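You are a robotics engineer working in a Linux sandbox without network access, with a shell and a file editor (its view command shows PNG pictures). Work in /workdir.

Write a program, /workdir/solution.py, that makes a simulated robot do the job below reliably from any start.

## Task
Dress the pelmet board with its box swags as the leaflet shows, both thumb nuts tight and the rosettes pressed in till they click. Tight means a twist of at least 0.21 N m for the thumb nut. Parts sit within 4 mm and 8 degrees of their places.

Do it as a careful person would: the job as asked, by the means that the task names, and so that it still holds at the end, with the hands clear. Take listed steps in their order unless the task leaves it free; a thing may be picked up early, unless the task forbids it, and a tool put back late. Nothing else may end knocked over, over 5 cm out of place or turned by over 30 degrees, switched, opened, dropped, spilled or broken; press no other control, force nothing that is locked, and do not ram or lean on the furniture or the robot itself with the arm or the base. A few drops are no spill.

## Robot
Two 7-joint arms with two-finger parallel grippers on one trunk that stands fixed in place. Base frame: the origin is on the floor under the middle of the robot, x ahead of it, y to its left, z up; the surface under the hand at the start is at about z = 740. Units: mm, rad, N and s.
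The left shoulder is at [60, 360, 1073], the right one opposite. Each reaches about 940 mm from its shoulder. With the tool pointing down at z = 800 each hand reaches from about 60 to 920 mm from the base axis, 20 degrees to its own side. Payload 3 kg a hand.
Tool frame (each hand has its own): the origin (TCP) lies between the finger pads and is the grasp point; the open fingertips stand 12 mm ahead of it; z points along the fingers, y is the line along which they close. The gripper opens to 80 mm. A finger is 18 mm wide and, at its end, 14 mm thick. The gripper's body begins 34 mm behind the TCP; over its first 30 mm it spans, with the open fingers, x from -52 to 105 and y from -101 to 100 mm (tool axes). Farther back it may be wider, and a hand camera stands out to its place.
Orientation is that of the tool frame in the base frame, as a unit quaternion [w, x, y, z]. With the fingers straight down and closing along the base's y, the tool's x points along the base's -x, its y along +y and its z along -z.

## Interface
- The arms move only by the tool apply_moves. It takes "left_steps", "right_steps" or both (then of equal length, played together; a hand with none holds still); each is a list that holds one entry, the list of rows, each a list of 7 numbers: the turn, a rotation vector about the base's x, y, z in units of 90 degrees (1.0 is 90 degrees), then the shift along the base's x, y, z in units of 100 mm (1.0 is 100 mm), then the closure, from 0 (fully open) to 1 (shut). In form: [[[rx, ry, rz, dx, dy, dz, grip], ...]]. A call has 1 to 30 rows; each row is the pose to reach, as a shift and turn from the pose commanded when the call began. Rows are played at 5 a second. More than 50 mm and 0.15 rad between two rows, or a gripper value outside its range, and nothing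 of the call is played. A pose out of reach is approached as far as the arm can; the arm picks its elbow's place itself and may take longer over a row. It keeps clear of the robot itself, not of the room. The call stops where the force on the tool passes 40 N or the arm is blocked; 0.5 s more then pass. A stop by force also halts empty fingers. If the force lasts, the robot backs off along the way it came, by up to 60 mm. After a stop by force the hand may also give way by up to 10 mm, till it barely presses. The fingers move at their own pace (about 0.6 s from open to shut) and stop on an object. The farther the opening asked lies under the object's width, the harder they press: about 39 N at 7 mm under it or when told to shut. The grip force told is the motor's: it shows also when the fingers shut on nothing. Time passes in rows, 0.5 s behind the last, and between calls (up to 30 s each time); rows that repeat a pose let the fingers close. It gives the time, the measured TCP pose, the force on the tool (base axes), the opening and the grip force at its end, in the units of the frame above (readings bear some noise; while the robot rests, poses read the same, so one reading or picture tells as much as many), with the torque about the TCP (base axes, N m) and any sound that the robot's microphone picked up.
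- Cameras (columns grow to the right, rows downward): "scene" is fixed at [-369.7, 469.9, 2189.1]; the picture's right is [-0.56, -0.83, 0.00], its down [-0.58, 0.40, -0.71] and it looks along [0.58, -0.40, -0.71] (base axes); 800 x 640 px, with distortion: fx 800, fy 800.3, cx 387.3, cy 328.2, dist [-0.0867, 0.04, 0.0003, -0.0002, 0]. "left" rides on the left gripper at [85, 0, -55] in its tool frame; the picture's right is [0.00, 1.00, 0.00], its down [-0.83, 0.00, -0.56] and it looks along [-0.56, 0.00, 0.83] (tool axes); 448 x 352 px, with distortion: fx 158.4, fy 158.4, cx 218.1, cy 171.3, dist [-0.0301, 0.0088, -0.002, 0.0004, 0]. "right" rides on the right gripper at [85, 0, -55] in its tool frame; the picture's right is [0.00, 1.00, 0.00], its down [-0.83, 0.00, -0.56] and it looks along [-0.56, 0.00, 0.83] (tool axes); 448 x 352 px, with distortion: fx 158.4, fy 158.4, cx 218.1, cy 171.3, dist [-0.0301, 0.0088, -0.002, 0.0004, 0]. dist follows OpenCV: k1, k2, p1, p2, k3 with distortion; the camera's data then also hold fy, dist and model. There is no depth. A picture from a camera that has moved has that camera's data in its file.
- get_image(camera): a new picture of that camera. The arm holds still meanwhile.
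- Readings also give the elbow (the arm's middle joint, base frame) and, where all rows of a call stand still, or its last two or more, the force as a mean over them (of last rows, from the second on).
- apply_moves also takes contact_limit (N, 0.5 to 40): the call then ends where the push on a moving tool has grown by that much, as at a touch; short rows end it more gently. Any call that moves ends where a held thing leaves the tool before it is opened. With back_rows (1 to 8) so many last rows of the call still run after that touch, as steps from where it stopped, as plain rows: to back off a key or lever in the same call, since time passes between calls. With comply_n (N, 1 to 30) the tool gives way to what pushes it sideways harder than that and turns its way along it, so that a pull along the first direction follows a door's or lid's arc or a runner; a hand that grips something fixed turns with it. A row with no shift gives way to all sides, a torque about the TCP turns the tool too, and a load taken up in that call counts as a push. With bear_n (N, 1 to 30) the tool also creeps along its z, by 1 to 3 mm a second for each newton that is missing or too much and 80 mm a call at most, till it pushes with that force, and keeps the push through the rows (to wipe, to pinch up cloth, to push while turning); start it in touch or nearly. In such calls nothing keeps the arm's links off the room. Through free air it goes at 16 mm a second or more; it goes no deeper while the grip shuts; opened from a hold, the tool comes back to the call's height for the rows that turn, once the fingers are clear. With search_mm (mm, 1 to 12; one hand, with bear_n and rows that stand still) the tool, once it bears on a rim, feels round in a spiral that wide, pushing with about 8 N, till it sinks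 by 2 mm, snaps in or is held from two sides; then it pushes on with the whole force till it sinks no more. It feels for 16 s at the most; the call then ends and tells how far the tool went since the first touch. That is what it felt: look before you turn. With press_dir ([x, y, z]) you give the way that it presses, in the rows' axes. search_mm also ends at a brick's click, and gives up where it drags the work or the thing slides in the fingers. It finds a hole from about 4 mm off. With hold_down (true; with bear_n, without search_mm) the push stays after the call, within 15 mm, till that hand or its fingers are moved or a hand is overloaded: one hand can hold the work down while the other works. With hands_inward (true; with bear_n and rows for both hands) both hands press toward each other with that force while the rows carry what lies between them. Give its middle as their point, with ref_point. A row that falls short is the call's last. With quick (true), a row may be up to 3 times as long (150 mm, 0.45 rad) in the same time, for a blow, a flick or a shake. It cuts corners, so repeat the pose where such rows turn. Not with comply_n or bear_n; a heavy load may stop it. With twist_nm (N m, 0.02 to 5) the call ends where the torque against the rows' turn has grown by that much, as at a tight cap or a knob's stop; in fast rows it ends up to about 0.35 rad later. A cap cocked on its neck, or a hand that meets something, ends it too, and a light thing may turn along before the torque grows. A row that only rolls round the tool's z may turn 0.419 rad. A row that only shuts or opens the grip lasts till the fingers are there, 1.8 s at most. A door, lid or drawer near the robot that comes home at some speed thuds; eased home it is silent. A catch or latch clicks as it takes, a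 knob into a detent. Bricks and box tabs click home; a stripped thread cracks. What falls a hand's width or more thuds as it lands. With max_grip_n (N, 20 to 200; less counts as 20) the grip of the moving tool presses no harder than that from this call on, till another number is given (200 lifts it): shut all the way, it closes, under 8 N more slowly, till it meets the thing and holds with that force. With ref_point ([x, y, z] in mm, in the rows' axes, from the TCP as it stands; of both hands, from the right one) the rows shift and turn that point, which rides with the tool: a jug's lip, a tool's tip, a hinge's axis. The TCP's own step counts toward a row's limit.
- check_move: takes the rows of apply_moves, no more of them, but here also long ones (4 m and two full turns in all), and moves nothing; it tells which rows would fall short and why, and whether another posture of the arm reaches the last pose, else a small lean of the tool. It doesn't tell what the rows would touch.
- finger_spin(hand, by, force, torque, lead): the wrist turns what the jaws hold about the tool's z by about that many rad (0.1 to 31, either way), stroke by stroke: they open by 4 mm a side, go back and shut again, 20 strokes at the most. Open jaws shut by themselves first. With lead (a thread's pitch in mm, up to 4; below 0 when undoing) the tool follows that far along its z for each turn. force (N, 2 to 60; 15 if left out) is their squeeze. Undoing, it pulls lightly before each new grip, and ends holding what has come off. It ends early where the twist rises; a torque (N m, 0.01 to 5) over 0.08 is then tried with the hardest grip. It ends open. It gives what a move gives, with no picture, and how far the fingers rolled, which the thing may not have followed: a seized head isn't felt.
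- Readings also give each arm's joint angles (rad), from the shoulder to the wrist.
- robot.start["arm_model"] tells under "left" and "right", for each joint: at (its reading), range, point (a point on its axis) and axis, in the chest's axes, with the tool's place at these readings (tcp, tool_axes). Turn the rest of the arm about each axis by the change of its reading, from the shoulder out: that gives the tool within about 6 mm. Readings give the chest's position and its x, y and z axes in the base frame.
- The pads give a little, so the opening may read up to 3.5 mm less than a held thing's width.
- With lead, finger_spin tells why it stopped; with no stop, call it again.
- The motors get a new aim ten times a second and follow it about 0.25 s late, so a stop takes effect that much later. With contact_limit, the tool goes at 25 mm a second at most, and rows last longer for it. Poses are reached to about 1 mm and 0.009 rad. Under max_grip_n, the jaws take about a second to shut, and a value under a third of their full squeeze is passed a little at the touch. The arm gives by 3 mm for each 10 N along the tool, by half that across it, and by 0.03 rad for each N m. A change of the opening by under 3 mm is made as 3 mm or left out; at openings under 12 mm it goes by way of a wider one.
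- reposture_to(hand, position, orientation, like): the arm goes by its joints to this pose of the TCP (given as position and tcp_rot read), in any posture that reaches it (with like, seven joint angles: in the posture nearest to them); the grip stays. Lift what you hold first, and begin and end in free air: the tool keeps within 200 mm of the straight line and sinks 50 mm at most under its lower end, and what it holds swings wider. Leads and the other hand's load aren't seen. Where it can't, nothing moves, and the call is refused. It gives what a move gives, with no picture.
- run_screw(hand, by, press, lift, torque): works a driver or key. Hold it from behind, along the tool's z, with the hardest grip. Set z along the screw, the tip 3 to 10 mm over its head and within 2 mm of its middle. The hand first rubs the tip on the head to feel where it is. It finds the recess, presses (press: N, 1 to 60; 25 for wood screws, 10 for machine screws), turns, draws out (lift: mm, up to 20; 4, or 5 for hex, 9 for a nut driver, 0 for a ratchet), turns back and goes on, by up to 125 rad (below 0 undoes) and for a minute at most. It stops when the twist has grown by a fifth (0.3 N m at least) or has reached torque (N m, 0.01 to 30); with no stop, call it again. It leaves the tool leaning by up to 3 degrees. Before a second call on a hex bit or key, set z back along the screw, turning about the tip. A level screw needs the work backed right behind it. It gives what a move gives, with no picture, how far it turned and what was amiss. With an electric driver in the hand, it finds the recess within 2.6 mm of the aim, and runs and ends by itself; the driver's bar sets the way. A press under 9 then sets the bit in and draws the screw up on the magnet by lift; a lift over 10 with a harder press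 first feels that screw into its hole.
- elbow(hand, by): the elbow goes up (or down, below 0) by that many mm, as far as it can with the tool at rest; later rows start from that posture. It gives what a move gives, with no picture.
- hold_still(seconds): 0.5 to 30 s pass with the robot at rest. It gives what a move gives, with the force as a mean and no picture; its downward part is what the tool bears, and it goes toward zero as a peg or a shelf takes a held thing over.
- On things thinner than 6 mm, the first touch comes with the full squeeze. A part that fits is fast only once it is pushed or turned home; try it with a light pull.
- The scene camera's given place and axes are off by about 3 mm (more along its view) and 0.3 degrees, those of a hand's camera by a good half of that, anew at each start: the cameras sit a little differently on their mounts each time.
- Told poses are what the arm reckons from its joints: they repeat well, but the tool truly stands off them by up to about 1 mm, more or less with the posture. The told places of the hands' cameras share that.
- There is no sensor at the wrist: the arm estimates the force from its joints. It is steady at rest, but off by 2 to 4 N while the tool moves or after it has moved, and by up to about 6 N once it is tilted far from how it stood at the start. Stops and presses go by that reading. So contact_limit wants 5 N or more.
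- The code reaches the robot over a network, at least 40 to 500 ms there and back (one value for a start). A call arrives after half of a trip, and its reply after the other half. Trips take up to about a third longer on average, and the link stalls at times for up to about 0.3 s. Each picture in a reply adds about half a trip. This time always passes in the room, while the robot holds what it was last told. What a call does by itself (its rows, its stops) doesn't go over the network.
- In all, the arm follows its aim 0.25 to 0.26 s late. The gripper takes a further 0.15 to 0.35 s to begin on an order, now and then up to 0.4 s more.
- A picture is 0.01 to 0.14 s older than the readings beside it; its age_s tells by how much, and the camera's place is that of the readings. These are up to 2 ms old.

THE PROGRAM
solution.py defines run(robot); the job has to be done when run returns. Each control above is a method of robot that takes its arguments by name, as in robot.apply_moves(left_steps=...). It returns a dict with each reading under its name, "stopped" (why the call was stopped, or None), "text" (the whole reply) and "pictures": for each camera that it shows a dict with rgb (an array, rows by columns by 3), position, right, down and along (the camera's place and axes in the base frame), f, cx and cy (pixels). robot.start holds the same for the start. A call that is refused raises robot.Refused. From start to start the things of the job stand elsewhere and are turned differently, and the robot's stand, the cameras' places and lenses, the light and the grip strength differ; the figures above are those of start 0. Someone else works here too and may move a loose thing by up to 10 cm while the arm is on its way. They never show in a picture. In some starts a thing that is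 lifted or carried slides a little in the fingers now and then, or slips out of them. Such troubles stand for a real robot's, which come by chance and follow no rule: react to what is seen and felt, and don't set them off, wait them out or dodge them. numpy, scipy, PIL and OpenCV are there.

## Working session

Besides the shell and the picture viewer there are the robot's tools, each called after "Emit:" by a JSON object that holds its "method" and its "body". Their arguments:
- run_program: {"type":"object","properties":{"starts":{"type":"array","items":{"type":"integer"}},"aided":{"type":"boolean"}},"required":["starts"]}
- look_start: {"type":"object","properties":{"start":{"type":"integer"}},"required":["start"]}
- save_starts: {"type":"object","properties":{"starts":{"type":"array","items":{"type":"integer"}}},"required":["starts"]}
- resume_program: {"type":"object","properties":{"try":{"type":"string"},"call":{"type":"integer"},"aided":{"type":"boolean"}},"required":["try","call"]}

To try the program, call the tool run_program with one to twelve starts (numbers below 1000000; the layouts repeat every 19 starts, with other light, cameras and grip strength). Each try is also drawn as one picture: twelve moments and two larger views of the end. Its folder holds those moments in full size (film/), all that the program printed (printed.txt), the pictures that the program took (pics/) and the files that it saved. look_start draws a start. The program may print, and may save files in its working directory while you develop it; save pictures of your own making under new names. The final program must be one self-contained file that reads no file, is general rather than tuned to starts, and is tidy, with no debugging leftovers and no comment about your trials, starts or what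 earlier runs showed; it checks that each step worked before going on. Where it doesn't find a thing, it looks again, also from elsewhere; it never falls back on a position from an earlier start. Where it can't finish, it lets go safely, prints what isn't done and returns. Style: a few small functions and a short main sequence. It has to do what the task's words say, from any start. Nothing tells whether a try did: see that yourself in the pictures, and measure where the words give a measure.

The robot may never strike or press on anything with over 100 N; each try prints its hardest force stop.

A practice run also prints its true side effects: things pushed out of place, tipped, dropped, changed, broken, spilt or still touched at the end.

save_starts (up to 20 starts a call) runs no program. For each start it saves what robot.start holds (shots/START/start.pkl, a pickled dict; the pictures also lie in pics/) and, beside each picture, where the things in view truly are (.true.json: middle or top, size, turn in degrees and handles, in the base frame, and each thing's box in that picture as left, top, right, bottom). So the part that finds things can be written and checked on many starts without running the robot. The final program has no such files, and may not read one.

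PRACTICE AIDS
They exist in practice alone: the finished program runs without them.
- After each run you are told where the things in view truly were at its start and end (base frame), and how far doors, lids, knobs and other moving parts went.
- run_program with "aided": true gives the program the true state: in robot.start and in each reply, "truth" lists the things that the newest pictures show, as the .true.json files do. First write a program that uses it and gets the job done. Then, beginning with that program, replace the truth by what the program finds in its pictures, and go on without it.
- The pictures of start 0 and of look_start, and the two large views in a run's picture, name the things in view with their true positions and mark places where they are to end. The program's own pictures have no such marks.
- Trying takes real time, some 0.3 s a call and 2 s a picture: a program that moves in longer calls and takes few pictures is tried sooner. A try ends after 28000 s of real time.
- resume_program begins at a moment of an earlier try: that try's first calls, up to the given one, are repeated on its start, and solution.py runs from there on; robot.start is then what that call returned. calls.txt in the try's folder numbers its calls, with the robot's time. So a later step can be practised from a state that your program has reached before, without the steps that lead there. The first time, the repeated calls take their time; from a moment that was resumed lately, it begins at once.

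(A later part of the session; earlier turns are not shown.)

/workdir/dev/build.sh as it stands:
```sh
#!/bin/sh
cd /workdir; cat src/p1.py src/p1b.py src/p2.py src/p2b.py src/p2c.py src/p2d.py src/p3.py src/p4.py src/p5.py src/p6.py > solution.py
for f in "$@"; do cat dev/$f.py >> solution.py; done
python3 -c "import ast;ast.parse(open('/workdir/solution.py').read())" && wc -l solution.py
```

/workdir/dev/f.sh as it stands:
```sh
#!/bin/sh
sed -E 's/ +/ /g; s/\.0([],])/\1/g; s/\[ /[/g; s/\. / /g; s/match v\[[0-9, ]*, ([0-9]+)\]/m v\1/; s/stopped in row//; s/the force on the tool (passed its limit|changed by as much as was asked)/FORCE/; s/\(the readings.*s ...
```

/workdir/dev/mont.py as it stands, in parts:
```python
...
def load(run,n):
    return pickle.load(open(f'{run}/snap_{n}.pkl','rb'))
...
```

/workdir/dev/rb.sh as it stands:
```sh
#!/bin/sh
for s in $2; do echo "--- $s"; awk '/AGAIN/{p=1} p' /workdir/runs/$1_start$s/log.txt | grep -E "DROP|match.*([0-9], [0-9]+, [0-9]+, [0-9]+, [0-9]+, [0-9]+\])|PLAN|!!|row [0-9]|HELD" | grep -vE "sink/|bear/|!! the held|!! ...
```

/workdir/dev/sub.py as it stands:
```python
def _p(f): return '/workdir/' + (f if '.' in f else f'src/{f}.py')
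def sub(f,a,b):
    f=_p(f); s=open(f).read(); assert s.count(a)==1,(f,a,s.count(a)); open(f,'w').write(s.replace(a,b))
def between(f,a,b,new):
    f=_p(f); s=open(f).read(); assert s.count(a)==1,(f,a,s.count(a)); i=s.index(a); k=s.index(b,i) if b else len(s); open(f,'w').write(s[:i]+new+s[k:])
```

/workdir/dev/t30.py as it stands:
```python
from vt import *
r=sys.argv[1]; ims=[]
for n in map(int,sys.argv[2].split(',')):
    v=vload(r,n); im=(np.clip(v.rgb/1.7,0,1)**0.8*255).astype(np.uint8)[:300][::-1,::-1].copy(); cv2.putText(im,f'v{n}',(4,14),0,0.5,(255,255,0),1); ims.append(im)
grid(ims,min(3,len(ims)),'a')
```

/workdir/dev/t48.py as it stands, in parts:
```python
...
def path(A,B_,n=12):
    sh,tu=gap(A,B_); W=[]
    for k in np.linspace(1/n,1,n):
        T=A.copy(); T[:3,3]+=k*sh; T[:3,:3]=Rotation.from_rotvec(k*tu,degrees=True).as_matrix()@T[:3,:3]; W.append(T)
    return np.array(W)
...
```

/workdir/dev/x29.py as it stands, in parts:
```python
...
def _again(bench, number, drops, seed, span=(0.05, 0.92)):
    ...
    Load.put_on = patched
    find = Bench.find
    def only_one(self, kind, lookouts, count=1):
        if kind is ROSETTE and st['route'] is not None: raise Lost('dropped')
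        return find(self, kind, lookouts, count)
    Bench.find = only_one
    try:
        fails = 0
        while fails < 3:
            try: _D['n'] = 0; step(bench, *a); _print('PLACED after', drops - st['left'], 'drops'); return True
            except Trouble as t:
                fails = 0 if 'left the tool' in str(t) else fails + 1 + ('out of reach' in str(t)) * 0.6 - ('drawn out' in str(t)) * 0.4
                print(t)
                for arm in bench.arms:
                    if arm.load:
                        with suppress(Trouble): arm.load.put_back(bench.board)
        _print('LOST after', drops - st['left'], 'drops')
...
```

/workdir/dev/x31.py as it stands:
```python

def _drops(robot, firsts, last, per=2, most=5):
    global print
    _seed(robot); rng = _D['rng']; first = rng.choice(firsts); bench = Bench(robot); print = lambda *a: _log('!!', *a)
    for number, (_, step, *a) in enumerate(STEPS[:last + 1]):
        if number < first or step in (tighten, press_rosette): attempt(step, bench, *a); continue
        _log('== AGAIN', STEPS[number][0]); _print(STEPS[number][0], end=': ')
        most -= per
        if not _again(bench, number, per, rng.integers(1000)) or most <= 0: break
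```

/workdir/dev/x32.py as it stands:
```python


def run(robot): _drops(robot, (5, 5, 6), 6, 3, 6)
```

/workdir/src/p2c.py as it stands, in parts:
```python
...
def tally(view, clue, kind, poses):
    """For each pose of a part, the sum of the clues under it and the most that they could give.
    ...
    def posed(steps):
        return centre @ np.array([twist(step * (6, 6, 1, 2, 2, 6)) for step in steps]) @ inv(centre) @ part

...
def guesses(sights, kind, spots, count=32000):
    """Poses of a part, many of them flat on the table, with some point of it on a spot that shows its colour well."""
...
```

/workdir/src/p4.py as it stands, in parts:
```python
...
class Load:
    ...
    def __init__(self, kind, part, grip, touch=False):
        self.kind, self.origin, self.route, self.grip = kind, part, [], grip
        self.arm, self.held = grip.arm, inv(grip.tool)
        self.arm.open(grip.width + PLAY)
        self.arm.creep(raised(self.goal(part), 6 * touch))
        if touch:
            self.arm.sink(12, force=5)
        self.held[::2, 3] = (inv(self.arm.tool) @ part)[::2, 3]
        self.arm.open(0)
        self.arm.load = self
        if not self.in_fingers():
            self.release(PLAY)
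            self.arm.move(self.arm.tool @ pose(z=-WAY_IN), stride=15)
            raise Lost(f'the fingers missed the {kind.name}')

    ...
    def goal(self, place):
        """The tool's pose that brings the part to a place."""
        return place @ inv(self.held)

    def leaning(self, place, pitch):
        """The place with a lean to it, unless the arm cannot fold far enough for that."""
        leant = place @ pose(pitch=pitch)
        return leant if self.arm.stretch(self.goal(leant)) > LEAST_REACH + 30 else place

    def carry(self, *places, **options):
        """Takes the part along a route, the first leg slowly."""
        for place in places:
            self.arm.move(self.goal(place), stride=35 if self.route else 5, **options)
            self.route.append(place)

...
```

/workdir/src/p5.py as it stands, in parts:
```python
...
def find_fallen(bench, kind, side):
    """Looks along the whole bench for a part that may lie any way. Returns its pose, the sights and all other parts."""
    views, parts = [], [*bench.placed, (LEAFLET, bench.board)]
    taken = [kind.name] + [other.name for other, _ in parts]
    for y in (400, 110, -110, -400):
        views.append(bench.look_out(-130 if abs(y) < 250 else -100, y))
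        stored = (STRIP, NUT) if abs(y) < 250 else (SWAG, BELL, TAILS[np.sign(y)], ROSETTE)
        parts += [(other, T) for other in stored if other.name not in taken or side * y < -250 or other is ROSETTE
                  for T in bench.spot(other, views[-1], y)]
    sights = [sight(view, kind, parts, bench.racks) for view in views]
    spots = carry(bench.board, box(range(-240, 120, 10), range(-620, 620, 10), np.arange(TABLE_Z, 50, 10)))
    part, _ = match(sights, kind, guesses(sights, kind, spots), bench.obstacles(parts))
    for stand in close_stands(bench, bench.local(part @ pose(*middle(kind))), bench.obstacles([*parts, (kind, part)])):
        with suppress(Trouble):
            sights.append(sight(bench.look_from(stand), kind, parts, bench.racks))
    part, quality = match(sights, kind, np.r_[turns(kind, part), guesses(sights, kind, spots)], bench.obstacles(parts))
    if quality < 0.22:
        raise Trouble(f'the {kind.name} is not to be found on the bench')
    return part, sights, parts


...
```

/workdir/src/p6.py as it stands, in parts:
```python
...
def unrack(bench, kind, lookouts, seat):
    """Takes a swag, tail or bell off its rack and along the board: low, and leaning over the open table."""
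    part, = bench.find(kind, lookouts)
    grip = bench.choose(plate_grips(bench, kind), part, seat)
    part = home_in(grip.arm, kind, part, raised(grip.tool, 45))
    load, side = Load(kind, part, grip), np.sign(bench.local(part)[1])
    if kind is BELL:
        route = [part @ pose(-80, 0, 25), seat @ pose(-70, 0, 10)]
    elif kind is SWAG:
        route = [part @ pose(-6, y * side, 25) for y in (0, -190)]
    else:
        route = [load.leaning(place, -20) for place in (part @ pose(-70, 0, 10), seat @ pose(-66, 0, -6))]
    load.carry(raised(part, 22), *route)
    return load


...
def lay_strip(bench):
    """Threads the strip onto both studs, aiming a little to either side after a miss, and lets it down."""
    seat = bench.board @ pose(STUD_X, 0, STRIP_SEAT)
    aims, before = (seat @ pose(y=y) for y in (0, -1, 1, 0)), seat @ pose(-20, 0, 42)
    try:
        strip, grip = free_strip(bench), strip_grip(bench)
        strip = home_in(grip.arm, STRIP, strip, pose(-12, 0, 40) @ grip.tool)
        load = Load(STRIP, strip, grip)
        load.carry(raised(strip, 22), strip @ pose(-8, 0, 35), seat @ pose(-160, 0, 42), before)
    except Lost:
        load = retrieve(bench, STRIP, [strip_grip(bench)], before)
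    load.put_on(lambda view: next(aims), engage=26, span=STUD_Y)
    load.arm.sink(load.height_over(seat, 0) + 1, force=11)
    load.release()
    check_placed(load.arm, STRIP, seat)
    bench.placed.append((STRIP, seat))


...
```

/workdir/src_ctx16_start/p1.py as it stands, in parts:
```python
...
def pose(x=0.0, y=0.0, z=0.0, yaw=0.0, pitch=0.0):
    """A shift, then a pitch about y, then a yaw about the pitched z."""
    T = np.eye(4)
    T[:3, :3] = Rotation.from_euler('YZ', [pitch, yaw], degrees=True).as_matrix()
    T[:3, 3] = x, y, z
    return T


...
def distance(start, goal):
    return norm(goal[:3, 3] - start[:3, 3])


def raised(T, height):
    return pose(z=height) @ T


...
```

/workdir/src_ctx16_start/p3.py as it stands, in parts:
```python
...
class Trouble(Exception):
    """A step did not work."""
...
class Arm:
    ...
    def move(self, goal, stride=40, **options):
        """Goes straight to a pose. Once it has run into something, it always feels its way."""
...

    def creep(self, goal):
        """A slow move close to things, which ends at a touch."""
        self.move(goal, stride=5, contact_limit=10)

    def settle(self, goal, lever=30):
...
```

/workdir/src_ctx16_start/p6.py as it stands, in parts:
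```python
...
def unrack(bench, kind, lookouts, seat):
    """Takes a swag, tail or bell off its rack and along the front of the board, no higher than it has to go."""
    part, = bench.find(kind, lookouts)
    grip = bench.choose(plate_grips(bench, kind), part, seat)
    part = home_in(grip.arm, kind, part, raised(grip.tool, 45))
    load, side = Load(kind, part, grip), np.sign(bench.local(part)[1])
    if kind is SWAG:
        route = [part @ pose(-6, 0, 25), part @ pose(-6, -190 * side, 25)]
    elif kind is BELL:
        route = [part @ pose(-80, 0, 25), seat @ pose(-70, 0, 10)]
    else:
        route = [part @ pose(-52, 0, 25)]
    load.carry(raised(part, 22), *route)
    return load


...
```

Emit:
{"method": "run_program", "body": {"starts": [0,1,4,5,6,7], "aided": true}}

```text
start 0: the program ran to its end; ended at 965 s after 392 calls; force stops 0; side effects: none; picture: runs/077_start0/film.png
truly, at the start (base frame, mm): sample swag middle [587.0, 235.0, 815.0], turned -90.0 degrees; sample swag middle [587.0, -535.0, 815.0], turned -90.0 degrees; pleated tail middle [733.0, 160.0, 832.0], turned -90.0 degrees; pleated tail middle [733.0, -460.0, 832.0], turned -90.0 degrees; fabric bell middle [732.0, 260.0, 858.0], turned -90.0 degrees; cover strip middle [647.0, -173.0, 756.0], turned -90.0 degrees; thumb nut middle [576.0, -149.0, 747.0], turned -62.0 degrees; gold rosette middle [760.0, -554.0, 814.0], turned -90.0 degrees; thumb nut middle [548.0, -91.0, 747.0], turned -84.0 degrees; gold rosette middle [760.0, -626.0, 814.0], turned -90.0 degrees
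truly, at the end (base frame, mm): sample swag middle [727.0, -36.0, 870.0], turned -90.0 degrees; sample swag middle [727.0, -265.0, 870.0], turned -90.0 degrees; pleated tail middle [567.0, 39.0, 784.0], turned -37.0 degrees; pleated tail middle [733.0, -460.0, 832.0], turned -90.0 degrees; fabric bell middle [723.0, -150.0, 877.0], turned -90.0 degrees; cover strip middle [587.0, -173.0, 754.0], turned -87.0 degrees; thumb nut middle [543.0, -300.0, 747.0], turned -68.0 degrees; gold rosette middle [760.0, -554.0, 814.0], turned -90.0 degrees; thumb nut middle [535.0, -56.0, 747.0], turned -30.0 degrees; gold rosette middle [760.0, -626.0, 814.0], turned -90.0 degrees
the left tail: LOST after 2 drops

start 1: the program ran to its end; ended at 565 s after 256 calls; force stops 0; side effects: none; picture: runs/077_start1/film.png
truly, at the start (base frame, mm): sample swag middle [587.0, 235.0, 815.0], turned -90.0 degrees; sample swag middle [587.0, -535.0, 815.0], turned -90.0 degrees; pleated tail middle [733.0, 160.0, 832.0], turned -90.0 degrees; pleated tail middle [733.0, -460.0, 832.0], turned -90.0 degrees; fabric bell middle [732.0, 260.0, 858.0], turned -90.0 degrees; cover strip middle [665.0, -131.0, 756.0], turned -95.0 degrees; thumb nut middle [560.0, -51.0, 747.0], turned -120.0 degrees; gold rosette middle [760.0, -554.0, 814.0], turned -90.0 degrees; thumb nut middle [583.0, -154.0, 747.0], turned -87.0 degrees; gold rosette middle [760.0, -626.0, 814.0], turned -90.0 degrees
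truly, at the end (base frame, mm): sample swag middle [727.0, -36.0, 870.0], turned -90.0 degrees; sample swag middle [727.0, -265.0, 870.0], turned -90.0 degrees; pleated tail middle [644.0, 56.0, 787.0], turned -46.0 degrees; pleated tail middle [733.0, -460.0, 832.0], turned -90.0 degrees; fabric bell middle [723.0, -150.0, 877.0], turned -90.0 degrees; cover strip middle [598.0, -130.0, 756.0], turned -90.0 degrees; thumb nut middle [543.0, -8.0, 747.0], turned -119.0 degrees; gold rosette middle [760.0, -554.0, 814.0], turned -90.0 degrees; thumb nut middle [541.0, -257.0, 747.0], turned -87.0 degrees; gold rosette middle [760.0, -626.0, 814.0], turned -90.0 degrees
the left tail: LOST after 1 drops

start 4: the program ran to its end; ended at 1264 s after 542 calls; force stops 0; side effects: pm tail r on the floor; picture: runs/077_start4/film.png
truly, at the start (base frame, mm): sample swag middle [587.0, 235.0, 815.0], turned -90.0 degrees; sample swag middle [587.0, -535.0, 815.0], turned -90.0 degrees; pleated tail middle [733.0, 160.0, 832.0], turned -90.0 degrees; pleated tail middle [733.0, -460.0, 832.0], turned -90.0 degrees; fabric bell middle [732.0, 260.0, 858.0], turned -90.0 degrees; cover strip middle [667.0, -142.0, 756.0], turned -99.0 degrees; thumb nut middle [555.0, -64.0, 747.0], turned -104.0 degrees; gold rosette middle [760.0, -554.0, 814.0], turned -90.0 degrees; thumb nut middle [551.0, -140.0, 747.0], turned -95.0 degrees; gold rosette middle [760.0, -626.0, 814.0], turned -90.0 degrees
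truly, at the end (base frame, mm): sample swag middle [727.0, -36.0, 870.0], turned -90.0 degrees; sample swag middle [727.0, -264.0, 870.0], turned -90.0 degrees; pleated tail middle [724.0, 52.0, 851.0], turned -90.0 degrees; pleated tail middle [291.0, -455.0, 25.0], turned 145.0 degrees; fabric bell middle [722.0, -150.0, 877.0], turned -90.0 degrees; cover strip middle [584.0, -139.0, 753.0], turned -89.0 degrees; thumb nut middle [541.0, -18.0, 747.0], turned -104.0 degrees; gold rosette middle [760.0, -554.0, 814.0], turned -90.0 degrees; thumb nut middle [542.0, -268.0, 747.0], turned -94.0 degrees; gold rosette middle [760.0, -626.0, 814.0], turned -90.0 degrees; pelmet leaflet middle [1067.0, -151.0, 973.0], turned -92.0 degrees
the left tail: PLACED after 3 drops
the right tail: LOST after 1 drops

start 5: the program ran to its end; ended at 1476 s after 562 calls; force stops 0; side effects: pm tail r on the floor; picture: runs/077_start5/film.png
truly, at the start (base frame, mm): sample swag middle [587.0, 235.0, 815.0], turned -90.0 degrees; sample swag middle [587.0, -535.0, 815.0], turned -90.0 degrees; pleated tail middle [733.0, 160.0, 832.0], turned -90.0 degrees; pleated tail middle [733.0, -460.0, 832.0], turned -90.0 degrees; fabric bell middle [732.0, 260.0, 858.0], turned -90.0 degrees; cover strip middle [641.0, -157.0, 756.0], turned -87.0 degrees; thumb nut middle [552.0, -100.0, 747.0], turned -100.0 degrees; gold rosette middle [760.0, -554.0, 814.0], turned -90.0 degrees; thumb nut middle [552.0, -173.0, 747.0], turned -115.0 degrees; gold rosette middle [760.0, -626.0, 814.0], turned -90.0 degrees
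truly, at the end (base frame, mm): sample swag middle [727.0, -36.0, 870.0], turned -90.0 degrees; sample swag middle [727.0, -265.0, 870.0], turned -90.0 degrees; pleated tail middle [724.0, 51.0, 851.0], turned -90.0 degrees; pleated tail middle [307.0, -301.0, 25.0], turned 73.0 degrees; fabric bell middle [722.0, -150.0, 877.0], turned -90.0 degrees; cover strip middle [580.0, -160.0, 752.0], turned -90.0 degrees; thumb nut middle [540.0, -32.0, 747.0], turned -106.0 degrees; gold rosette middle [760.0, -554.0, 814.0], turned -90.0 degrees; thumb nut middle [538.0, -280.0, 747.0], turned -111.0 degrees; gold rosette middle [760.0, -626.0, 814.0], turned -90.0 degrees
the left tail: PLACED after 3 drops
the right tail: LOST after 1 drops

start 6: the program ran to its end; ended at 1668 s after 677 calls; force stops 0; side effects: none; picture: runs/077_start6/film.png
truly, at the start (base frame, mm): sample swag middle [587.0, 235.0, 815.0], turned -90.0 degrees; sample swag middle [587.0, -535.0, 815.0], turned -90.0 degrees; pleated tail middle [733.0, 160.0, 832.0], turned -90.0 degrees; pleated tail middle [733.0, -460.0, 832.0], turned -90.0 degrees; fabric bell middle [732.0, 260.0, 858.0], turned -90.0 degrees; cover strip middle [679.0, -151.0, 756.0], turned -88.0 degrees; thumb nut middle [558.0, -123.0, 747.0], turned -122.0 degrees; gold rosette middle [760.0, -554.0, 814.0], turned -90.0 degrees; thumb nut middle [561.0, -233.0, 747.0], turned -81.0 degrees; gold rosette middle [760.0, -626.0, 814.0], turned -90.0 degrees
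truly, at the end (base frame, mm): sample swag middle [727.0, -36.0, 870.0], turned -90.0 degrees; sample swag middle [727.0, -264.0, 870.0], turned -90.0 degrees; pleated tail middle [724.0, 52.0, 851.0], turned -89.0 degrees; pleated tail middle [725.0, -353.0, 851.0], turned -90.0 degrees; fabric bell middle [723.0, -150.0, 877.0], turned -90.0 degrees; cover strip middle [588.0, -149.0, 754.0], turned -91.0 degrees; thumb nut middle [541.0, -26.0, 747.0], turned -121.0 degrees; gold rosette middle [760.0, -554.0, 814.0], turned -90.0 degrees; thumb nut middle [542.0, -275.0, 747.0], turned -80.0 degrees; pelmet leaflet middle [1069.0, -150.0, 973.0], turned -90.0 degrees
the left tail: PLACED after 3 drops
the right tail: PLACED after 3 drops

start 7: the program ran to its end; ended at 808 s after 301 calls; force stops 0; side effects: none; picture: runs/077_start7/film.png
truly, at the start (base frame, mm): sample swag middle [587.0, 235.0, 815.0], turned -90.0 degrees; sample swag middle [587.0, -535.0, 815.0], turned -90.0 degrees; pleated tail middle [733.0, 160.0, 832.0], turned -90.0 degrees; pleated tail middle [733.0, -460.0, 832.0], turned -90.0 degrees; fabric bell middle [732.0, 260.0, 858.0], turned -90.0 degrees; cover strip middle [650.0, -135.0, 756.0], turned -86.0 degrees; thumb nut middle [554.0, -52.0, 747.0], turned -74.0 degrees; gold rosette middle [760.0, -554.0, 814.0], turned -90.0 degrees; thumb nut middle [550.0, -140.0, 747.0], turned -80.0 degrees; gold rosette middle [760.0, -626.0, 814.0], turned -90.0 degrees; pelmet leaflet middle [1068.0, -148.0, 973.0], turned -90.0 degrees
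truly, at the end (base frame, mm): sample swag middle [727.0, -36.0, 870.0], turned -90.0 degrees; sample swag middle [727.0, -265.0, 870.0], turned -90.0 degrees; pleated tail middle [694.0, 62.0, 748.0], turned -177.0 degrees; pleated tail middle [733.0, -460.0, 832.0], turned -90.0 degrees; fabric bell middle [723.0, -151.0, 877.0], turned -90.0 degrees; cover strip middle [599.0, -133.0, 756.0], turned -90.0 degrees; thumb nut middle [543.0, -11.0, 747.0], turned -66.0 degrees; thumb nut middle [543.0, -260.0, 747.0], turned -79.0 degrees
the left tail: LOST after 0 drops
```

```bash
cd /workdir && dev/rb.sh 077 "0 1 4 5 6 7" 30 | sed -E 's/ up \[([^]]*)\]/ u[\1]/g; s/!! //g; s/PLAN \[\(r 12\) \(l 62\) \(r 50\)\]/P3/g; s/is not to be found on the bench/NF/g'; grep -E "left the tool|REFIT" runs/077_start7/log.txt | dev/f.sh 160 | head -4
```

```text
--- 0
 DROP [-65 229 4.]; v40 q 0.00 [-14 -78 -12.] u[0.45 -0.89 0.01];NF; v50 q 0.28 [-91 206 -140.] u[1 -0.01 -0.01]; P3; HELD; DROP [-66 202 5.]; v63 q 0.83 [-173 188 -136.] u[0.93 -0.33 -0.18]; PLAN [(l 30) (r 50)];is not where it was; v74 q 0.83 [-173 188 -136.] u[0.92 -0.33 -0.19]; PLAN [(l 30) (r 50)];is not where it was; v85 q 0.82 [-173 188 -136.] u[0.93 -0.32 -0.18]; PLAN [(l 30) (r 50)];is not where it was;
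--- 1
 DROP [-65 229 5.]; v40 q 0.00 [-43 -88 -36.] u[-0.27 0.78 -0.57];NF; v50 q 0.00 [11 72 -72.] u[-1 -0 0.];NF; v60 q 0.10 [-3 -78 -126.] u[0.2 0.93 0.31];NF;
--- 4
 c145 l STOP -4 309 19 row 6; DROP [-61 310 3.]; v42 q 0.75 [-75 268 -148.] u[0.95 0.23 0.19]; P3; HELD;the right hand cannot reach; c269 r STOP -68 -529 -50 row 2; v55 q 0.74 [-75 -550 -154.] u[0.01 1 0.02]; PLAN [(r 10) (l 50)]; HELD; DROP [-66 202 5.]; v68 q 0.43 [-84 190 -144.] u[1 -0.02 0.08]; P3; HELD; DROP [-67 -202 5.]; v86 q 0.00 [-25 11 -36.] u[-1 0 0.];NF; v96 q 0.00 [11 61 -89.] u[-0.58 0.36 0.73];NF; v106 q 0.20 [65 -65 -136.] u[0.07 1 -0.03];NF;
--- 5
 DROP [-41 202 36.]; v40 q 0.60 [-71 62 -102.] u[0.03 0.01 -1 ]; PLAN [(r 30) (l 50)];the fingers missed the tail; c219 r STOP -69 -529 -34 row 22; v52 q 0.59 [-95 -579 -103.] u[0.02 -0.01 -1 ]; PLAN [(r 10) (l 50)]; HELD; DROP [-62 310 2.]; v65 q 0.75 [-154 292 -153.] u[1 0.03 -0.09]; P3; HELD; DROP [-64 229 4.]; v78 q 0.81 [-163 204 -140.] u[0.97 -0.1 -0.21]; PLAN [(l 30) (r 50)]; HELD; DROP [-59 -309 2.]; v96 q 0.21 [-0 89 -95.] u[0.35 -0.94 -0.01];NF; v106 q 0.05 [-4 76 -111.] u[0.13 -0.93 0.36];NF; v116 q 0.00 [-172 -6 -179.] u[-0 1 0.];NF;
--- 6
 DROP [-63 256 3.]; v40 q 0.67 [-58 238 -154.] u[0.98 0.15 0.13]; P3; HELD; DROP [-63 256 3.]; v53 q 0.71 [-79 227 -153.] u[0.94 0.22 0.25]; P3; HELD;the right hand cannot reach; c339 r STOP -68 -530 -53 row 3; v66 q 0.68 [-67 -562 -155.] u[-0.01 1 0 ]; PLAN [(r 10) (l 50)]; HELD; DROP [-50 -202 26.]; v84 q 0.65 [-64 -48 -101.] u[0.03 0.02 -1 ]; PLAN [(l 62) (r 50)]; HELD; DROP [-63 -256 3.]; v97 q 0.65 [-64 -239 -156.] u[0.97 -0.19 0.18]; P3; HELD; DROP [-65 -202 5.]; v110 q 0.75 [-178 -138 -135.] u[0.94 -0.03 -0.33]; PLAN [(l 64) (r 50)]; HELD;
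--- 7
 c160 l STOP -79 219 3 row 4; v40 q 0.80 [-43 212 -176.] u[-0.98 0.03 0.21]; PLAN [(rL 10)]; c209 r STOP -75 135 -125 row 11; v51 q 0.79 [-43 212 -176.] u[-0.97 0.01 0.23]; PLAN [(rL 16)]; c254 r STOP -65 138 -127 row 11; v62 q 0.79 [-42 212 -177.] u[-0.97 0.01 0.24]; PLAN [(rL 53)]; c298 r STOP -63 153 -142 row 11;
 c160 t309 l move/apply_ [-79.69 219.29 3.81 15.88 -15.56 -89.15] F [0.3, 1.1, -0.3] o 39.1 row 4 (left hand): the held thing left the tool 
!!  4 (left hand): the held thing left the tool
```

```bash
cd /workdir && grep -B4 -A1 -E "c(209|254|298) " runs/077_start7/log.txt | grep -E "PLAN|c(208|209|253|254|297|298) " | dev/f.sh 220; grep -E "^ *(208|209)\b" runs/077_start7/calls.txt | cut -c1-400; grep -h "arm was blocked" runs/0[67]*/log.txt | grep "^  c" | sed -E 's/.* ([lr]) ([a-z_]*)\/.*(row [0-9]+).*/\1 \2 \3/' | sort | uniq -c
```

```text
 PLAN [('rL', [-46, -34, -1], [0.9, 0.3, -0.2], 10)] down [0.29 0.05 -0.95] out [-86 -46 22.] 14s
 c208 t478 r open/apply_ [-91.28 134.29 -85.67 2.35 -16.92 3.27] F [-0.5, 1.5, -0.5] o 27.7 
 c209 t481 r move/apply_ [-75.48 135.31 -125.27 3.5 -17.72 5.22] F [0.3, 1, 0.7] o 27.7 row 11 (right hand): touch 
 TIGHT c209 _drop_move/retrieve 4 at [-75 135 -125.]
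 PLAN [('rL', [-43, -25, -2], [0.8, 0.4, -0.3], 16)] down [0.43 0.15 -0.89] out [-89 -48 21.] 12s
 c253 t638 r open/apply_ [-86.58 131.59 -89.08 11.04 -24.31 -8.99] F [-1, -1, -1.5] o 34.6 
 c254 t641 r move/apply_ [-65.77 138.4 -127.77 12.43 -25.02 -8.18] F [-0.6, -0.8, 0.4] o 34.6 row 11 (right hand): touch 
 TIGHT c254 _drop_move/retrieve 3 at [-66 138 -128.]
 PLAN [('rL', [-31, -24, -18], [0.8, 0.4, -0.5], 53)] down [0.42 0.25 -0.87] out [-88 -50 20.] 13s
 c297 t795 r open/apply_ [-85.47 139.8 -105.77 16.61 -24.34 -6.21] F [-2, 0.3, -1.3] o 71.1 
 c298 t798 r move/apply_ [-63.56 153.91 -142.46 17.34 -26.14 -6.11] F [-1.1, -0.3, -2] o 71.1 row 11 (right hand): touch 
 TIGHT c298 _drop_move/retrieve 3 at [-64 154 -142.]
208 478.2 s apply_moves
209 481.1 s apply_moves
      2 r move row 11
```

```bash
cd /workdir && cat > /tmp/e.py <<'E'
import sys; sys.path.insert(0,'/workdir/dev')
from sub import *
sub('p6',"""        route = [load.leaning(place, -20) for place in (part @ pose(-70, 0, 10), seat @ pose(-66, 0, -6))]
""","""        route = [part @ pose(-52, 0, 25)]
""")
sub('p6',"along the board: low, and leaning over the open table.","along the front of the board, no higher than it has to go.")
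between('p4',"    def leaning(","    def carry(","")
sub('p4',"""        self.arm.creep(raised(self.goal(part), 6 * touch))
""","""        self.arm.creep(raised(self.goal(part), 6 * touch), near=7 if grip.loose else 3)
""")
sub('p3','''    def creep(self, goal):
        """A slow move close to things, which ends at a touch."""
        self.move(goal, stride=5, contact_limit=10)
''','''    def creep(self, goal, near=0):
        """A slow move close to things. A touch ends it, which is a trouble unless the goal is near."""
        try:
            self.move(goal, stride=5, contact_limit=10)
        except Trouble:
            if distance(self.tool, goal) > near:
                raise
''')
E
python3 /tmp/e.py; cd dev; python3 t30.py 077_start1 35,36,37 && cp ../view/a.png ../view/b.png; python3 t30.py 077_start0 62,63,64; python3 - <<'E'
import cv2,numpy as np
cv2.imwrite('/workdir/view/a.png',np.vstack([cv2.imread('/workdir/view/b.png'),cv2.imread('/workdir/view/a.png')]))
E
grep -E "match" ../runs/077_start1/log.txt | head -2 | ./f.sh 200
```

```text
 c184 m v37 q 0.00 centre [-12 -74 -20.] up [0.66 -0.43 -0.61] TRUE [-4 -310 -92.] tilt 0 vs 128 10s
 c195 m v40 q 0.00 centre [-43 -88 -36.] up [-0.27 0.78 -0.57] TRUE [-4 -310 -92.] tilt 0 vs 125 15s
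```

View /workdir/view/a.png

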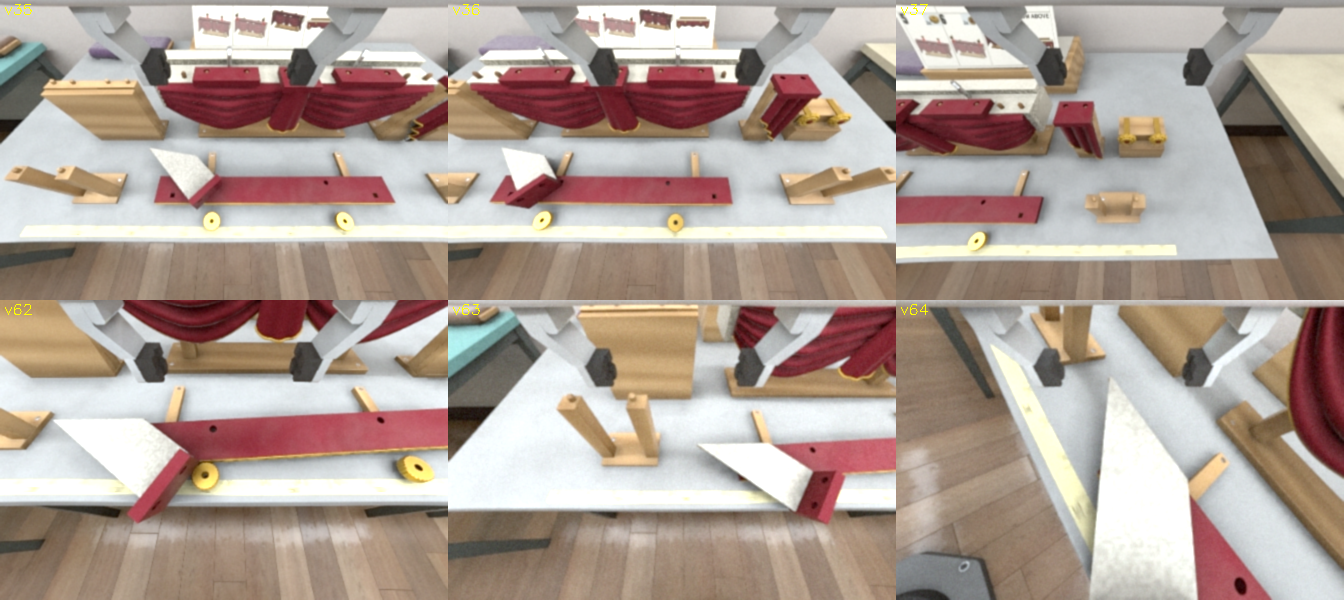

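```bash
cd /workdir && cat > /tmp/e.py <<'E'
import sys; sys.path.insert(0,'/workdir/dev')
from sub import *
between('p2c',"    view, (coloured, _) = sights[-1]","def guesses(",'''    (view, clue), found = sights[-1], posed([step])
    if tally(view, clue * [[[1]], [[0]]], kind, found)[0, 0] < -tally(view, clue, kind, found)[0, 1] / 2:
        raise Trouble(f'the {kind.name} is not where it was')
    return found[0]


''')
E
python3 /tmp/e.py; sed -i 's/^def run(robot): _drops.*/def run(robot): _drops(robot, (5, 6), 6, 3, 6)/' dev/x32.py; sed -i 's/fails < 3/fails < 5/' dev/x31.py; dev/build.sh log drop x29 x31 x32
```

```text
1742 solution.py
```

Emit:
{"method": "run_program", "body": {"starts": [0,1,4,5,6,7], "aided": true}}

```text
start 0: the program ran to its end; ended at 1507 s after 615 calls; force stops 1, the hardest at 40 N; side effects: none; picture: runs/078_start0/film.png
truly, at the start (base frame, mm): sample swag middle [587.0, 235.0, 815.0], turned -90.0 degrees; sample swag middle [587.0, -535.0, 815.0], turned -90.0 degrees; pleated tail middle [733.0, 160.0, 832.0], turned -90.0 degrees; pleated tail middle [733.0, -460.0, 832.0], turned -90.0 degrees; fabric bell middle [732.0, 260.0, 858.0], turned -90.0 degrees; cover strip middle [647.0, -173.0, 756.0], turned -90.0 degrees; thumb nut middle [576.0, -149.0, 747.0], turned -62.0 degrees; gold rosette middle [760.0, -554.0, 814.0], turned -90.0 degrees; thumb nut middle [548.0, -91.0, 747.0], turned -84.0 degrees; gold rosette middle [760.0, -626.0, 814.0], turned -90.0 degrees
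truly, at the end (base frame, mm): sample swag middle [727.0, -36.0, 870.0], turned -90.0 degrees; sample swag middle [727.0, -265.0, 870.0], turned -90.0 degrees; pleated tail middle [725.0, 51.0, 851.0], turned -90.0 degrees; pleated tail middle [724.0, -353.0, 851.0], turned -90.0 degrees; fabric bell middle [722.0, -150.0, 877.0], turned -90.0 degrees; cover strip middle [599.0, -172.0, 756.0], turned -91.0 degrees; thumb nut middle [543.0, -300.0, 747.0], turned -69.0 degrees; gold rosette middle [760.0, -554.0, 814.0], turned -90.0 degrees; thumb nut middle [542.0, -50.0, 747.0], turned -66.0 degrees; gold rosette middle [760.0, -626.0, 814.0], turned -90.0 degrees; pelmet leaflet middle [1069.0, -150.0, 973.0], turned -90.0 degrees
the right tail: PLACED after 3 drops

start 1: the program ran to its end; ended at 1609 s after 645 calls; force stops 0; side effects: none; picture: runs/078_start1/film.png
truly, at the start (base frame, mm): sample swag middle [587.0, 235.0, 815.0], turned -90.0 degrees; sample swag middle [587.0, -535.0, 815.0], turned -90.0 degrees; pleated tail middle [733.0, 160.0, 832.0], turned -90.0 degrees; pleated tail middle [733.0, -460.0, 832.0], turned -90.0 degrees; fabric bell middle [732.0, 260.0, 858.0], turned -90.0 degrees; cover strip middle [665.0, -131.0, 756.0], turned -95.0 degrees; thumb nut middle [560.0, -51.0, 747.0], turned -120.0 degrees; gold rosette middle [760.0, -554.0, 814.0], turned -90.0 degrees; thumb nut middle [583.0, -154.0, 747.0], turned -87.0 degrees; gold rosette middle [760.0, -626.0, 814.0], turned -90.0 degrees
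truly, at the end (base frame, mm): sample swag middle [727.0, -36.0, 870.0], turned -90.0 degrees; sample swag middle [727.0, -264.0, 870.0], turned -90.0 degrees; pleated tail middle [724.0, 52.0, 851.0], turned -90.0 degrees; pleated tail middle [724.0, -351.0, 851.0], turned -90.0 degrees; fabric bell middle [723.0, -150.0, 877.0], turned -90.0 degrees; cover strip middle [579.0, -127.0, 753.0], turned -93.0 degrees; thumb nut middle [542.0, -6.0, 747.0], turned -119.0 degrees; gold rosette middle [760.0, -554.0, 814.0], turned -90.0 degrees; thumb nut middle [532.0, -255.0, 747.0], turned -76.0 degrees; gold rosette middle [760.0, -626.0, 814.0], turned -90.0 degrees; pelmet leaflet middle [1069.0, -150.0, 973.0], turned -90.0 degrees
the left tail: PLACED after 3 drops
the right tail: PLACED after 3 drops

start 4: the program ran to its end; ended at 1764 s after 722 calls; force stops 0; side effects: none; picture: runs/078_start4/film.png
truly, at the start (base frame, mm): sample swag middle [587.0, 235.0, 815.0], turned -90.0 degrees; sample swag middle [587.0, -535.0, 815.0], turned -90.0 degrees; pleated tail middle [733.0, 160.0, 832.0], turned -90.0 degrees; pleated tail middle [733.0, -460.0, 832.0], turned -90.0 degrees; fabric bell middle [732.0, 260.0, 858.0], turned -90.0 degrees; cover strip middle [667.0, -142.0, 756.0], turned -99.0 degrees; thumb nut middle [555.0, -64.0, 747.0], turned -104.0 degrees; gold rosette middle [760.0, -554.0, 814.0], turned -90.0 degrees; thumb nut middle [551.0, -140.0, 747.0], turned -95.0 degrees; gold rosette middle [760.0, -626.0, 814.0], turned -90.0 degrees
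truly, at the end (base frame, mm): sample swag middle [727.0, -36.0, 870.0], turned -90.0 degrees; sample swag middle [727.0, -264.0, 870.0], turned -90.0 degrees; pleated tail middle [724.0, 52.0, 851.0], turned -90.0 degrees; pleated tail middle [724.0, -352.0, 851.0], turned -90.0 degrees; fabric bell middle [722.0, -149.0, 877.0], turned -91.0 degrees; cover strip middle [581.0, -133.0, 753.0], turned -94.0 degrees; thumb nut middle [543.0, -18.0, 747.0], turned -103.0 degrees; gold rosette middle [760.0, -554.0, 814.0], turned -90.0 degrees; thumb nut middle [529.0, -266.0, 747.0], turned -89.0 degrees; gold rosette middle [760.0, -626.0, 814.0], turned -90.0 degrees; pelmet leaflet middle [1067.0, -151.0, 973.0], turned -92.0 degrees
the left tail: PLACED after 3 drops
the right tail: PLACED after 3 drops

start 5: the program ran to its end; ended at 664 s after 249 calls; force stops 0; side effects: none; picture: runs/078_start5/film.png
truly, at the start (base frame, mm): sample swag middle [587.0, 235.0, 815.0], turned -90.0 degrees; sample swag middle [587.0, -535.0, 815.0], turned -90.0 degrees; pleated tail middle [733.0, 160.0, 832.0], turned -90.0 degrees; pleated tail middle [733.0, -460.0, 832.0], turned -90.0 degrees; fabric bell middle [732.0, 260.0, 858.0], turned -90.0 degrees; cover strip middle [641.0, -157.0, 756.0], turned -87.0 degrees; thumb nut middle [552.0, -100.0, 747.0], turned -100.0 degrees; gold rosette middle [760.0, -554.0, 814.0], turned -90.0 degrees; thumb nut middle [552.0, -173.0, 747.0], turned -115.0 degrees; gold rosette middle [760.0, -626.0, 814.0], turned -90.0 degrees
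truly, at the end (base frame, mm): sample swag middle [727.0, -36.0, 870.0], turned -90.0 degrees; sample swag middle [727.0, -265.0, 870.0], turned -90.0 degrees; pleated tail middle [722.0, -31.0, 772.0], turned -143.0 degrees; pleated tail middle [733.0, -460.0, 832.0], turned -90.0 degrees; fabric bell middle [723.0, -151.0, 877.0], turned -90.0 degrees; cover strip middle [598.0, -157.0, 756.0], turned -90.0 degrees; thumb nut middle [541.0, -9.0, 747.0], turned -100.0 degrees; gold rosette middle [760.0, -554.0, 814.0], turned -90.0 degrees; thumb nut middle [542.0, -281.0, 747.0], turned -113.0 degrees; gold rosette middle [760.0, -626.0, 814.0], turned -90.0 degrees
the left tail: LOST after 1 drops

start 6: the program ran to its end; ended at 2098 s after 803 calls; force stops 0; side effects: none; picture: runs/078_start6/film.png
truly, at the start (base frame, mm): sample swag middle [587.0, 235.0, 815.0], turned -90.0 degrees; sample swag middle [587.0, -535.0, 815.0], turned -90.0 degrees; pleated tail middle [733.0, 160.0, 832.0], turned -90.0 degrees; pleated tail middle [733.0, -460.0, 832.0], turned -90.0 degrees; fabric bell middle [732.0, 260.0, 858.0], turned -90.0 degrees; cover strip middle [679.0, -151.0, 756.0], turned -88.0 degrees; thumb nut middle [558.0, -123.0, 747.0], turned -122.0 degrees; gold rosette middle [760.0, -554.0, 814.0], turned -90.0 degrees; thumb nut middle [561.0, -233.0, 747.0], turned -81.0 degrees; gold rosette middle [760.0, -626.0, 814.0], turned -90.0 degrees
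truly, at the end (base frame, mm): sample swag middle [727.0, -36.0, 870.0], turned -90.0 degrees; sample swag middle [727.0, -265.0, 870.0], turned -90.0 degrees; pleated tail middle [725.0, 51.0, 851.0], turned -90.0 degrees; pleated tail middle [724.0, -352.0, 851.0], turned -90.0 degrees; fabric bell middle [722.0, -150.0, 877.0], turned -90.0 degrees; cover strip middle [564.0, -144.0, 746.0], turned -91.0 degrees; thumb nut middle [527.0, -23.0, 747.0], turned -114.0 degrees; gold rosette middle [760.0, -554.0, 814.0], turned -90.0 degrees; thumb nut middle [521.0, -272.0, 747.0], turned -69.0 degrees; gold rosette middle [760.0, -626.0, 814.0], turned -90.0 degrees; pelmet leaflet middle [1069.0, -150.0, 973.0], turned -90.0 degrees
the left tail: PLACED after 3 drops
the right tail: PLACED after 3 drops

start 7: the program ran to its end; ended at 1700 s after 678 calls; force stops 0; side effects: none; picture: runs/078_start7/film.png
truly, at the start (base frame, mm): sample swag middle [587.0, 235.0, 815.0], turned -90.0 degrees; sample swag middle [587.0, -535.0, 815.0], turned -90.0 degrees; pleated tail middle [733.0, 160.0, 832.0], turned -90.0 degrees; pleated tail middle [733.0, -460.0, 832.0], turned -90.0 degrees; fabric bell middle [732.0, 260.0, 858.0], turned -90.0 degrees; cover strip middle [650.0, -135.0, 756.0], turned -86.0 degrees; thumb nut middle [554.0, -52.0, 747.0], turned -74.0 degrees; gold rosette middle [760.0, -554.0, 814.0], turned -90.0 degrees; thumb nut middle [550.0, -140.0, 747.0], turned -80.0 degrees; gold rosette middle [760.0, -626.0, 814.0], turned -90.0 degrees; pelmet leaflet middle [1068.0, -148.0, 973.0], turned -90.0 degrees
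truly, at the end (base frame, mm): sample swag middle [727.0, -36.0, 870.0], turned -90.0 degrees; sample swag middle [727.0, -264.0, 870.0], turned -90.0 degrees; pleated tail middle [724.0, 51.0, 851.0], turned -91.0 degrees; pleated tail middle [724.0, -353.0, 851.0], turned -90.0 degrees; fabric bell middle [722.0, -151.0, 877.0], turned -92.0 degrees; cover strip middle [578.0, -135.0, 752.0], turned -93.0 degrees; thumb nut middle [542.0, -10.0, 747.0], turned -68.0 degrees; gold rosette middle [760.0, -554.0, 814.0], turned -90.0 degrees; thumb nut middle [530.0, -260.0, 747.0], turned -70.0 degrees; gold rosette middle [760.0, -626.0, 814.0], turned -90.0 degrees; pelmet leaflet middle [1068.0, -148.0, 973.0], turned -90.0 degrees
the left tail: PLACED after 3 drops
the right tail: PLACED after 3 drops
```

```bash
cd /workdir; grep -B5 -A2 "passed its limit" runs/078_start0/log.txt | dev/f.sh 170 | head -12; echo; for r in runs/07[3]_*; do grep -B6 -A3 "passed its limit" $r/log.txt | dev/f.sh 150 | head -10; done; dev/rb.sh 078 "5" 12
```

```text
 c366 m v68 q 0.88 centre [-37 -216 -152.] up [-0.12 -0.98 0.13] TRUE [-35 -214 -156.] tilt 80 vs 83 7s
 c377 m v71 q 0.92 centre [-36 -215 -154.] up [-0.11 -0.98 0.17] TRUE [-35 -214 -156.] tilt 80 vs 80 12s
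 PLAN [('rL', [-29, -7, -19], [0.6, 0.8, -0.3], 59)] down [0.52 -0.04 -0.86] out [-60 101 20.] 13s
 c382 m v72 RE centre [-35 -214 -154.] up [-0.11 -0.98 0.16] TRUE [-35 -214 -156.] tilt 80 vs 81 moved [3 1 -0 -1 2 0.]
 c383 t888 r open/apply_ [-90.06 -157.84 -95.53 2.82 -31.21 -17.99] F [0.2, -0.9, 1.3] o 76.8 
 c385 t892 r open/apply_ [-71.45 -155.23 -133.82 1.31 -30.78 -19.99] F [1.3, -1.3, 2.3] o 53.0 row 1 (right hand): FORCE at 40 N  
 c386 t894 r move/apply_ [-85.85 -154.23 -123.22 3.29 -30.02 -17.51] F [-8.7, 0.3, 1.7] o 0.0 row 5 (right hand): touch 
!!  5 (right hand): FORCE

 c213 t383 r sink/apply_ [14.94 -61.53 51.19 -1.39 0.63 90.05] F [0.1, -0.1, 1] o 51.7 row 10 (right hand): touch 
 c214 v43 measure at moved [-0.1 -0.03 -0.04 -0.02 -0.12 -0.02] [0.93 0 0.9 0 0 ]
 c217 v44 measure at moved [0.05 0 0.07 0.03 0.1 0.04] [1 0 0.8 0 0 ]
 c223 t396 r sink/apply_ [14.34 -59.83 43.69 -0.88 1.14 90.05] F [-0.5, 0, -0.2] o 51.7 
 c224 v45 measure at moved [0.01 0 -0.01 0.04 0.07 0.01] [0.97 0 0.8 0 0 ]
 c225 t401 r sink/apply_ [14.24 -59.63 25.99 -0.88 0.88 90.06] F [0.5, 0.9, 4.1] o 51.7 
 c226 t402 r open/apply_ [13.94 -59.73 26.19 -0.63 1.14 90.06] F [0.2, -0.8, 0.2] o 61.6 row 1 (right hand): FORCE at 40 N  
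 c228 v46 check_placed at [27.55 1.36 23.46 0.12 -0.07 -0.13] moved [0.25 1.36 1.16 0.12 -0.07 -0.13] [0.98 0.7 0.7 0 0 ]
== set_nut [-1] call 228
 c229 t405 r open/apply_ [14.14 -59.54 71.19 -0.63 1.14 90.06] F [0.3, -1.2, -0.7] o 80.2 
 c202 t387 r open/apply_ [-152.04 -48.57 -121.19 -0.27 0.14 90.07] F [0.1, 0.4, 1.3] o 70.0 
 c204 t391 r open/apply_ [-138.33 -49.93 -161.18 0.24 0.14 90.31] F [0.9, 0.7, 1.3] o 51.6 
 TIGHT c205 carry/lay_strip 4 at [-139 -50 -138.]
 c209 v47 measure at moved [-0.5 -0.05 -0.63 0.04 0.47 -0.08] [1 0 0.8 0 0 ]
 c222 t414 r sink/apply_ [13.61 -60.35 42.72 0.49 -0.24 89.82] F [-0.9, -0.3, 0.3] o 51.6 
 c223 v48 measure at moved [-0.27 -0.01 -0.14 -0.05 -0.1 -0.03] [0.93 0 0.95 0 0 ]
 c224 t418 r sink/apply_ [13.81 -60.25 25.62 0.62 0.02 89.9 ] F [0.2, 0.4, -0.9] o 51.8 row 20 (right hand): FORCE at 40 N  
 c225 t420 r open/apply_ [13.91 -60.25 25.72 0.62 0.02 89.9 ] F [0.1, 0.8, 0.5] o 60.8 
 c227 v49 check_placed at [27.45 1.05 23.05 0.1 -0.1 0.07] moved [0.15 1.05 0.75 0.1 -0.1 0.07] [0.81 0.5 0.65 0 0 ]
== set_nut [-1] call 227
--- 5
 DROP [-42 202 37.]; v43 q 0.80 [-56 101 -152.] up [-0.03 1 -0.02]; PLAN [(rL 62)];!! the fingers missed the tail; v54 q 0.72 [-21 122 -149.] up [-0.06 1 -0.05];!! lies out of reach; v64 q 0.71 [-20 124 -148.] up [-0.02 1 -0.08];!! lies out of reach;
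```

```bash
cd /workdir && sed -i 's/load.arm.sink(load.height_over(seat, 0) + 1, force=11)/load.arm.sink(load.height_over(seat, 0) - 1, force=11)/' src/p6.py; sed -i 's/^def run(robot): _drops.*/def run(robot): _drops(robot, (2, 3), 3, 3, 6)/' dev/x32.py; dev/build.sh log drop x29 x31 x32
```

```text
1742 solution.py
```

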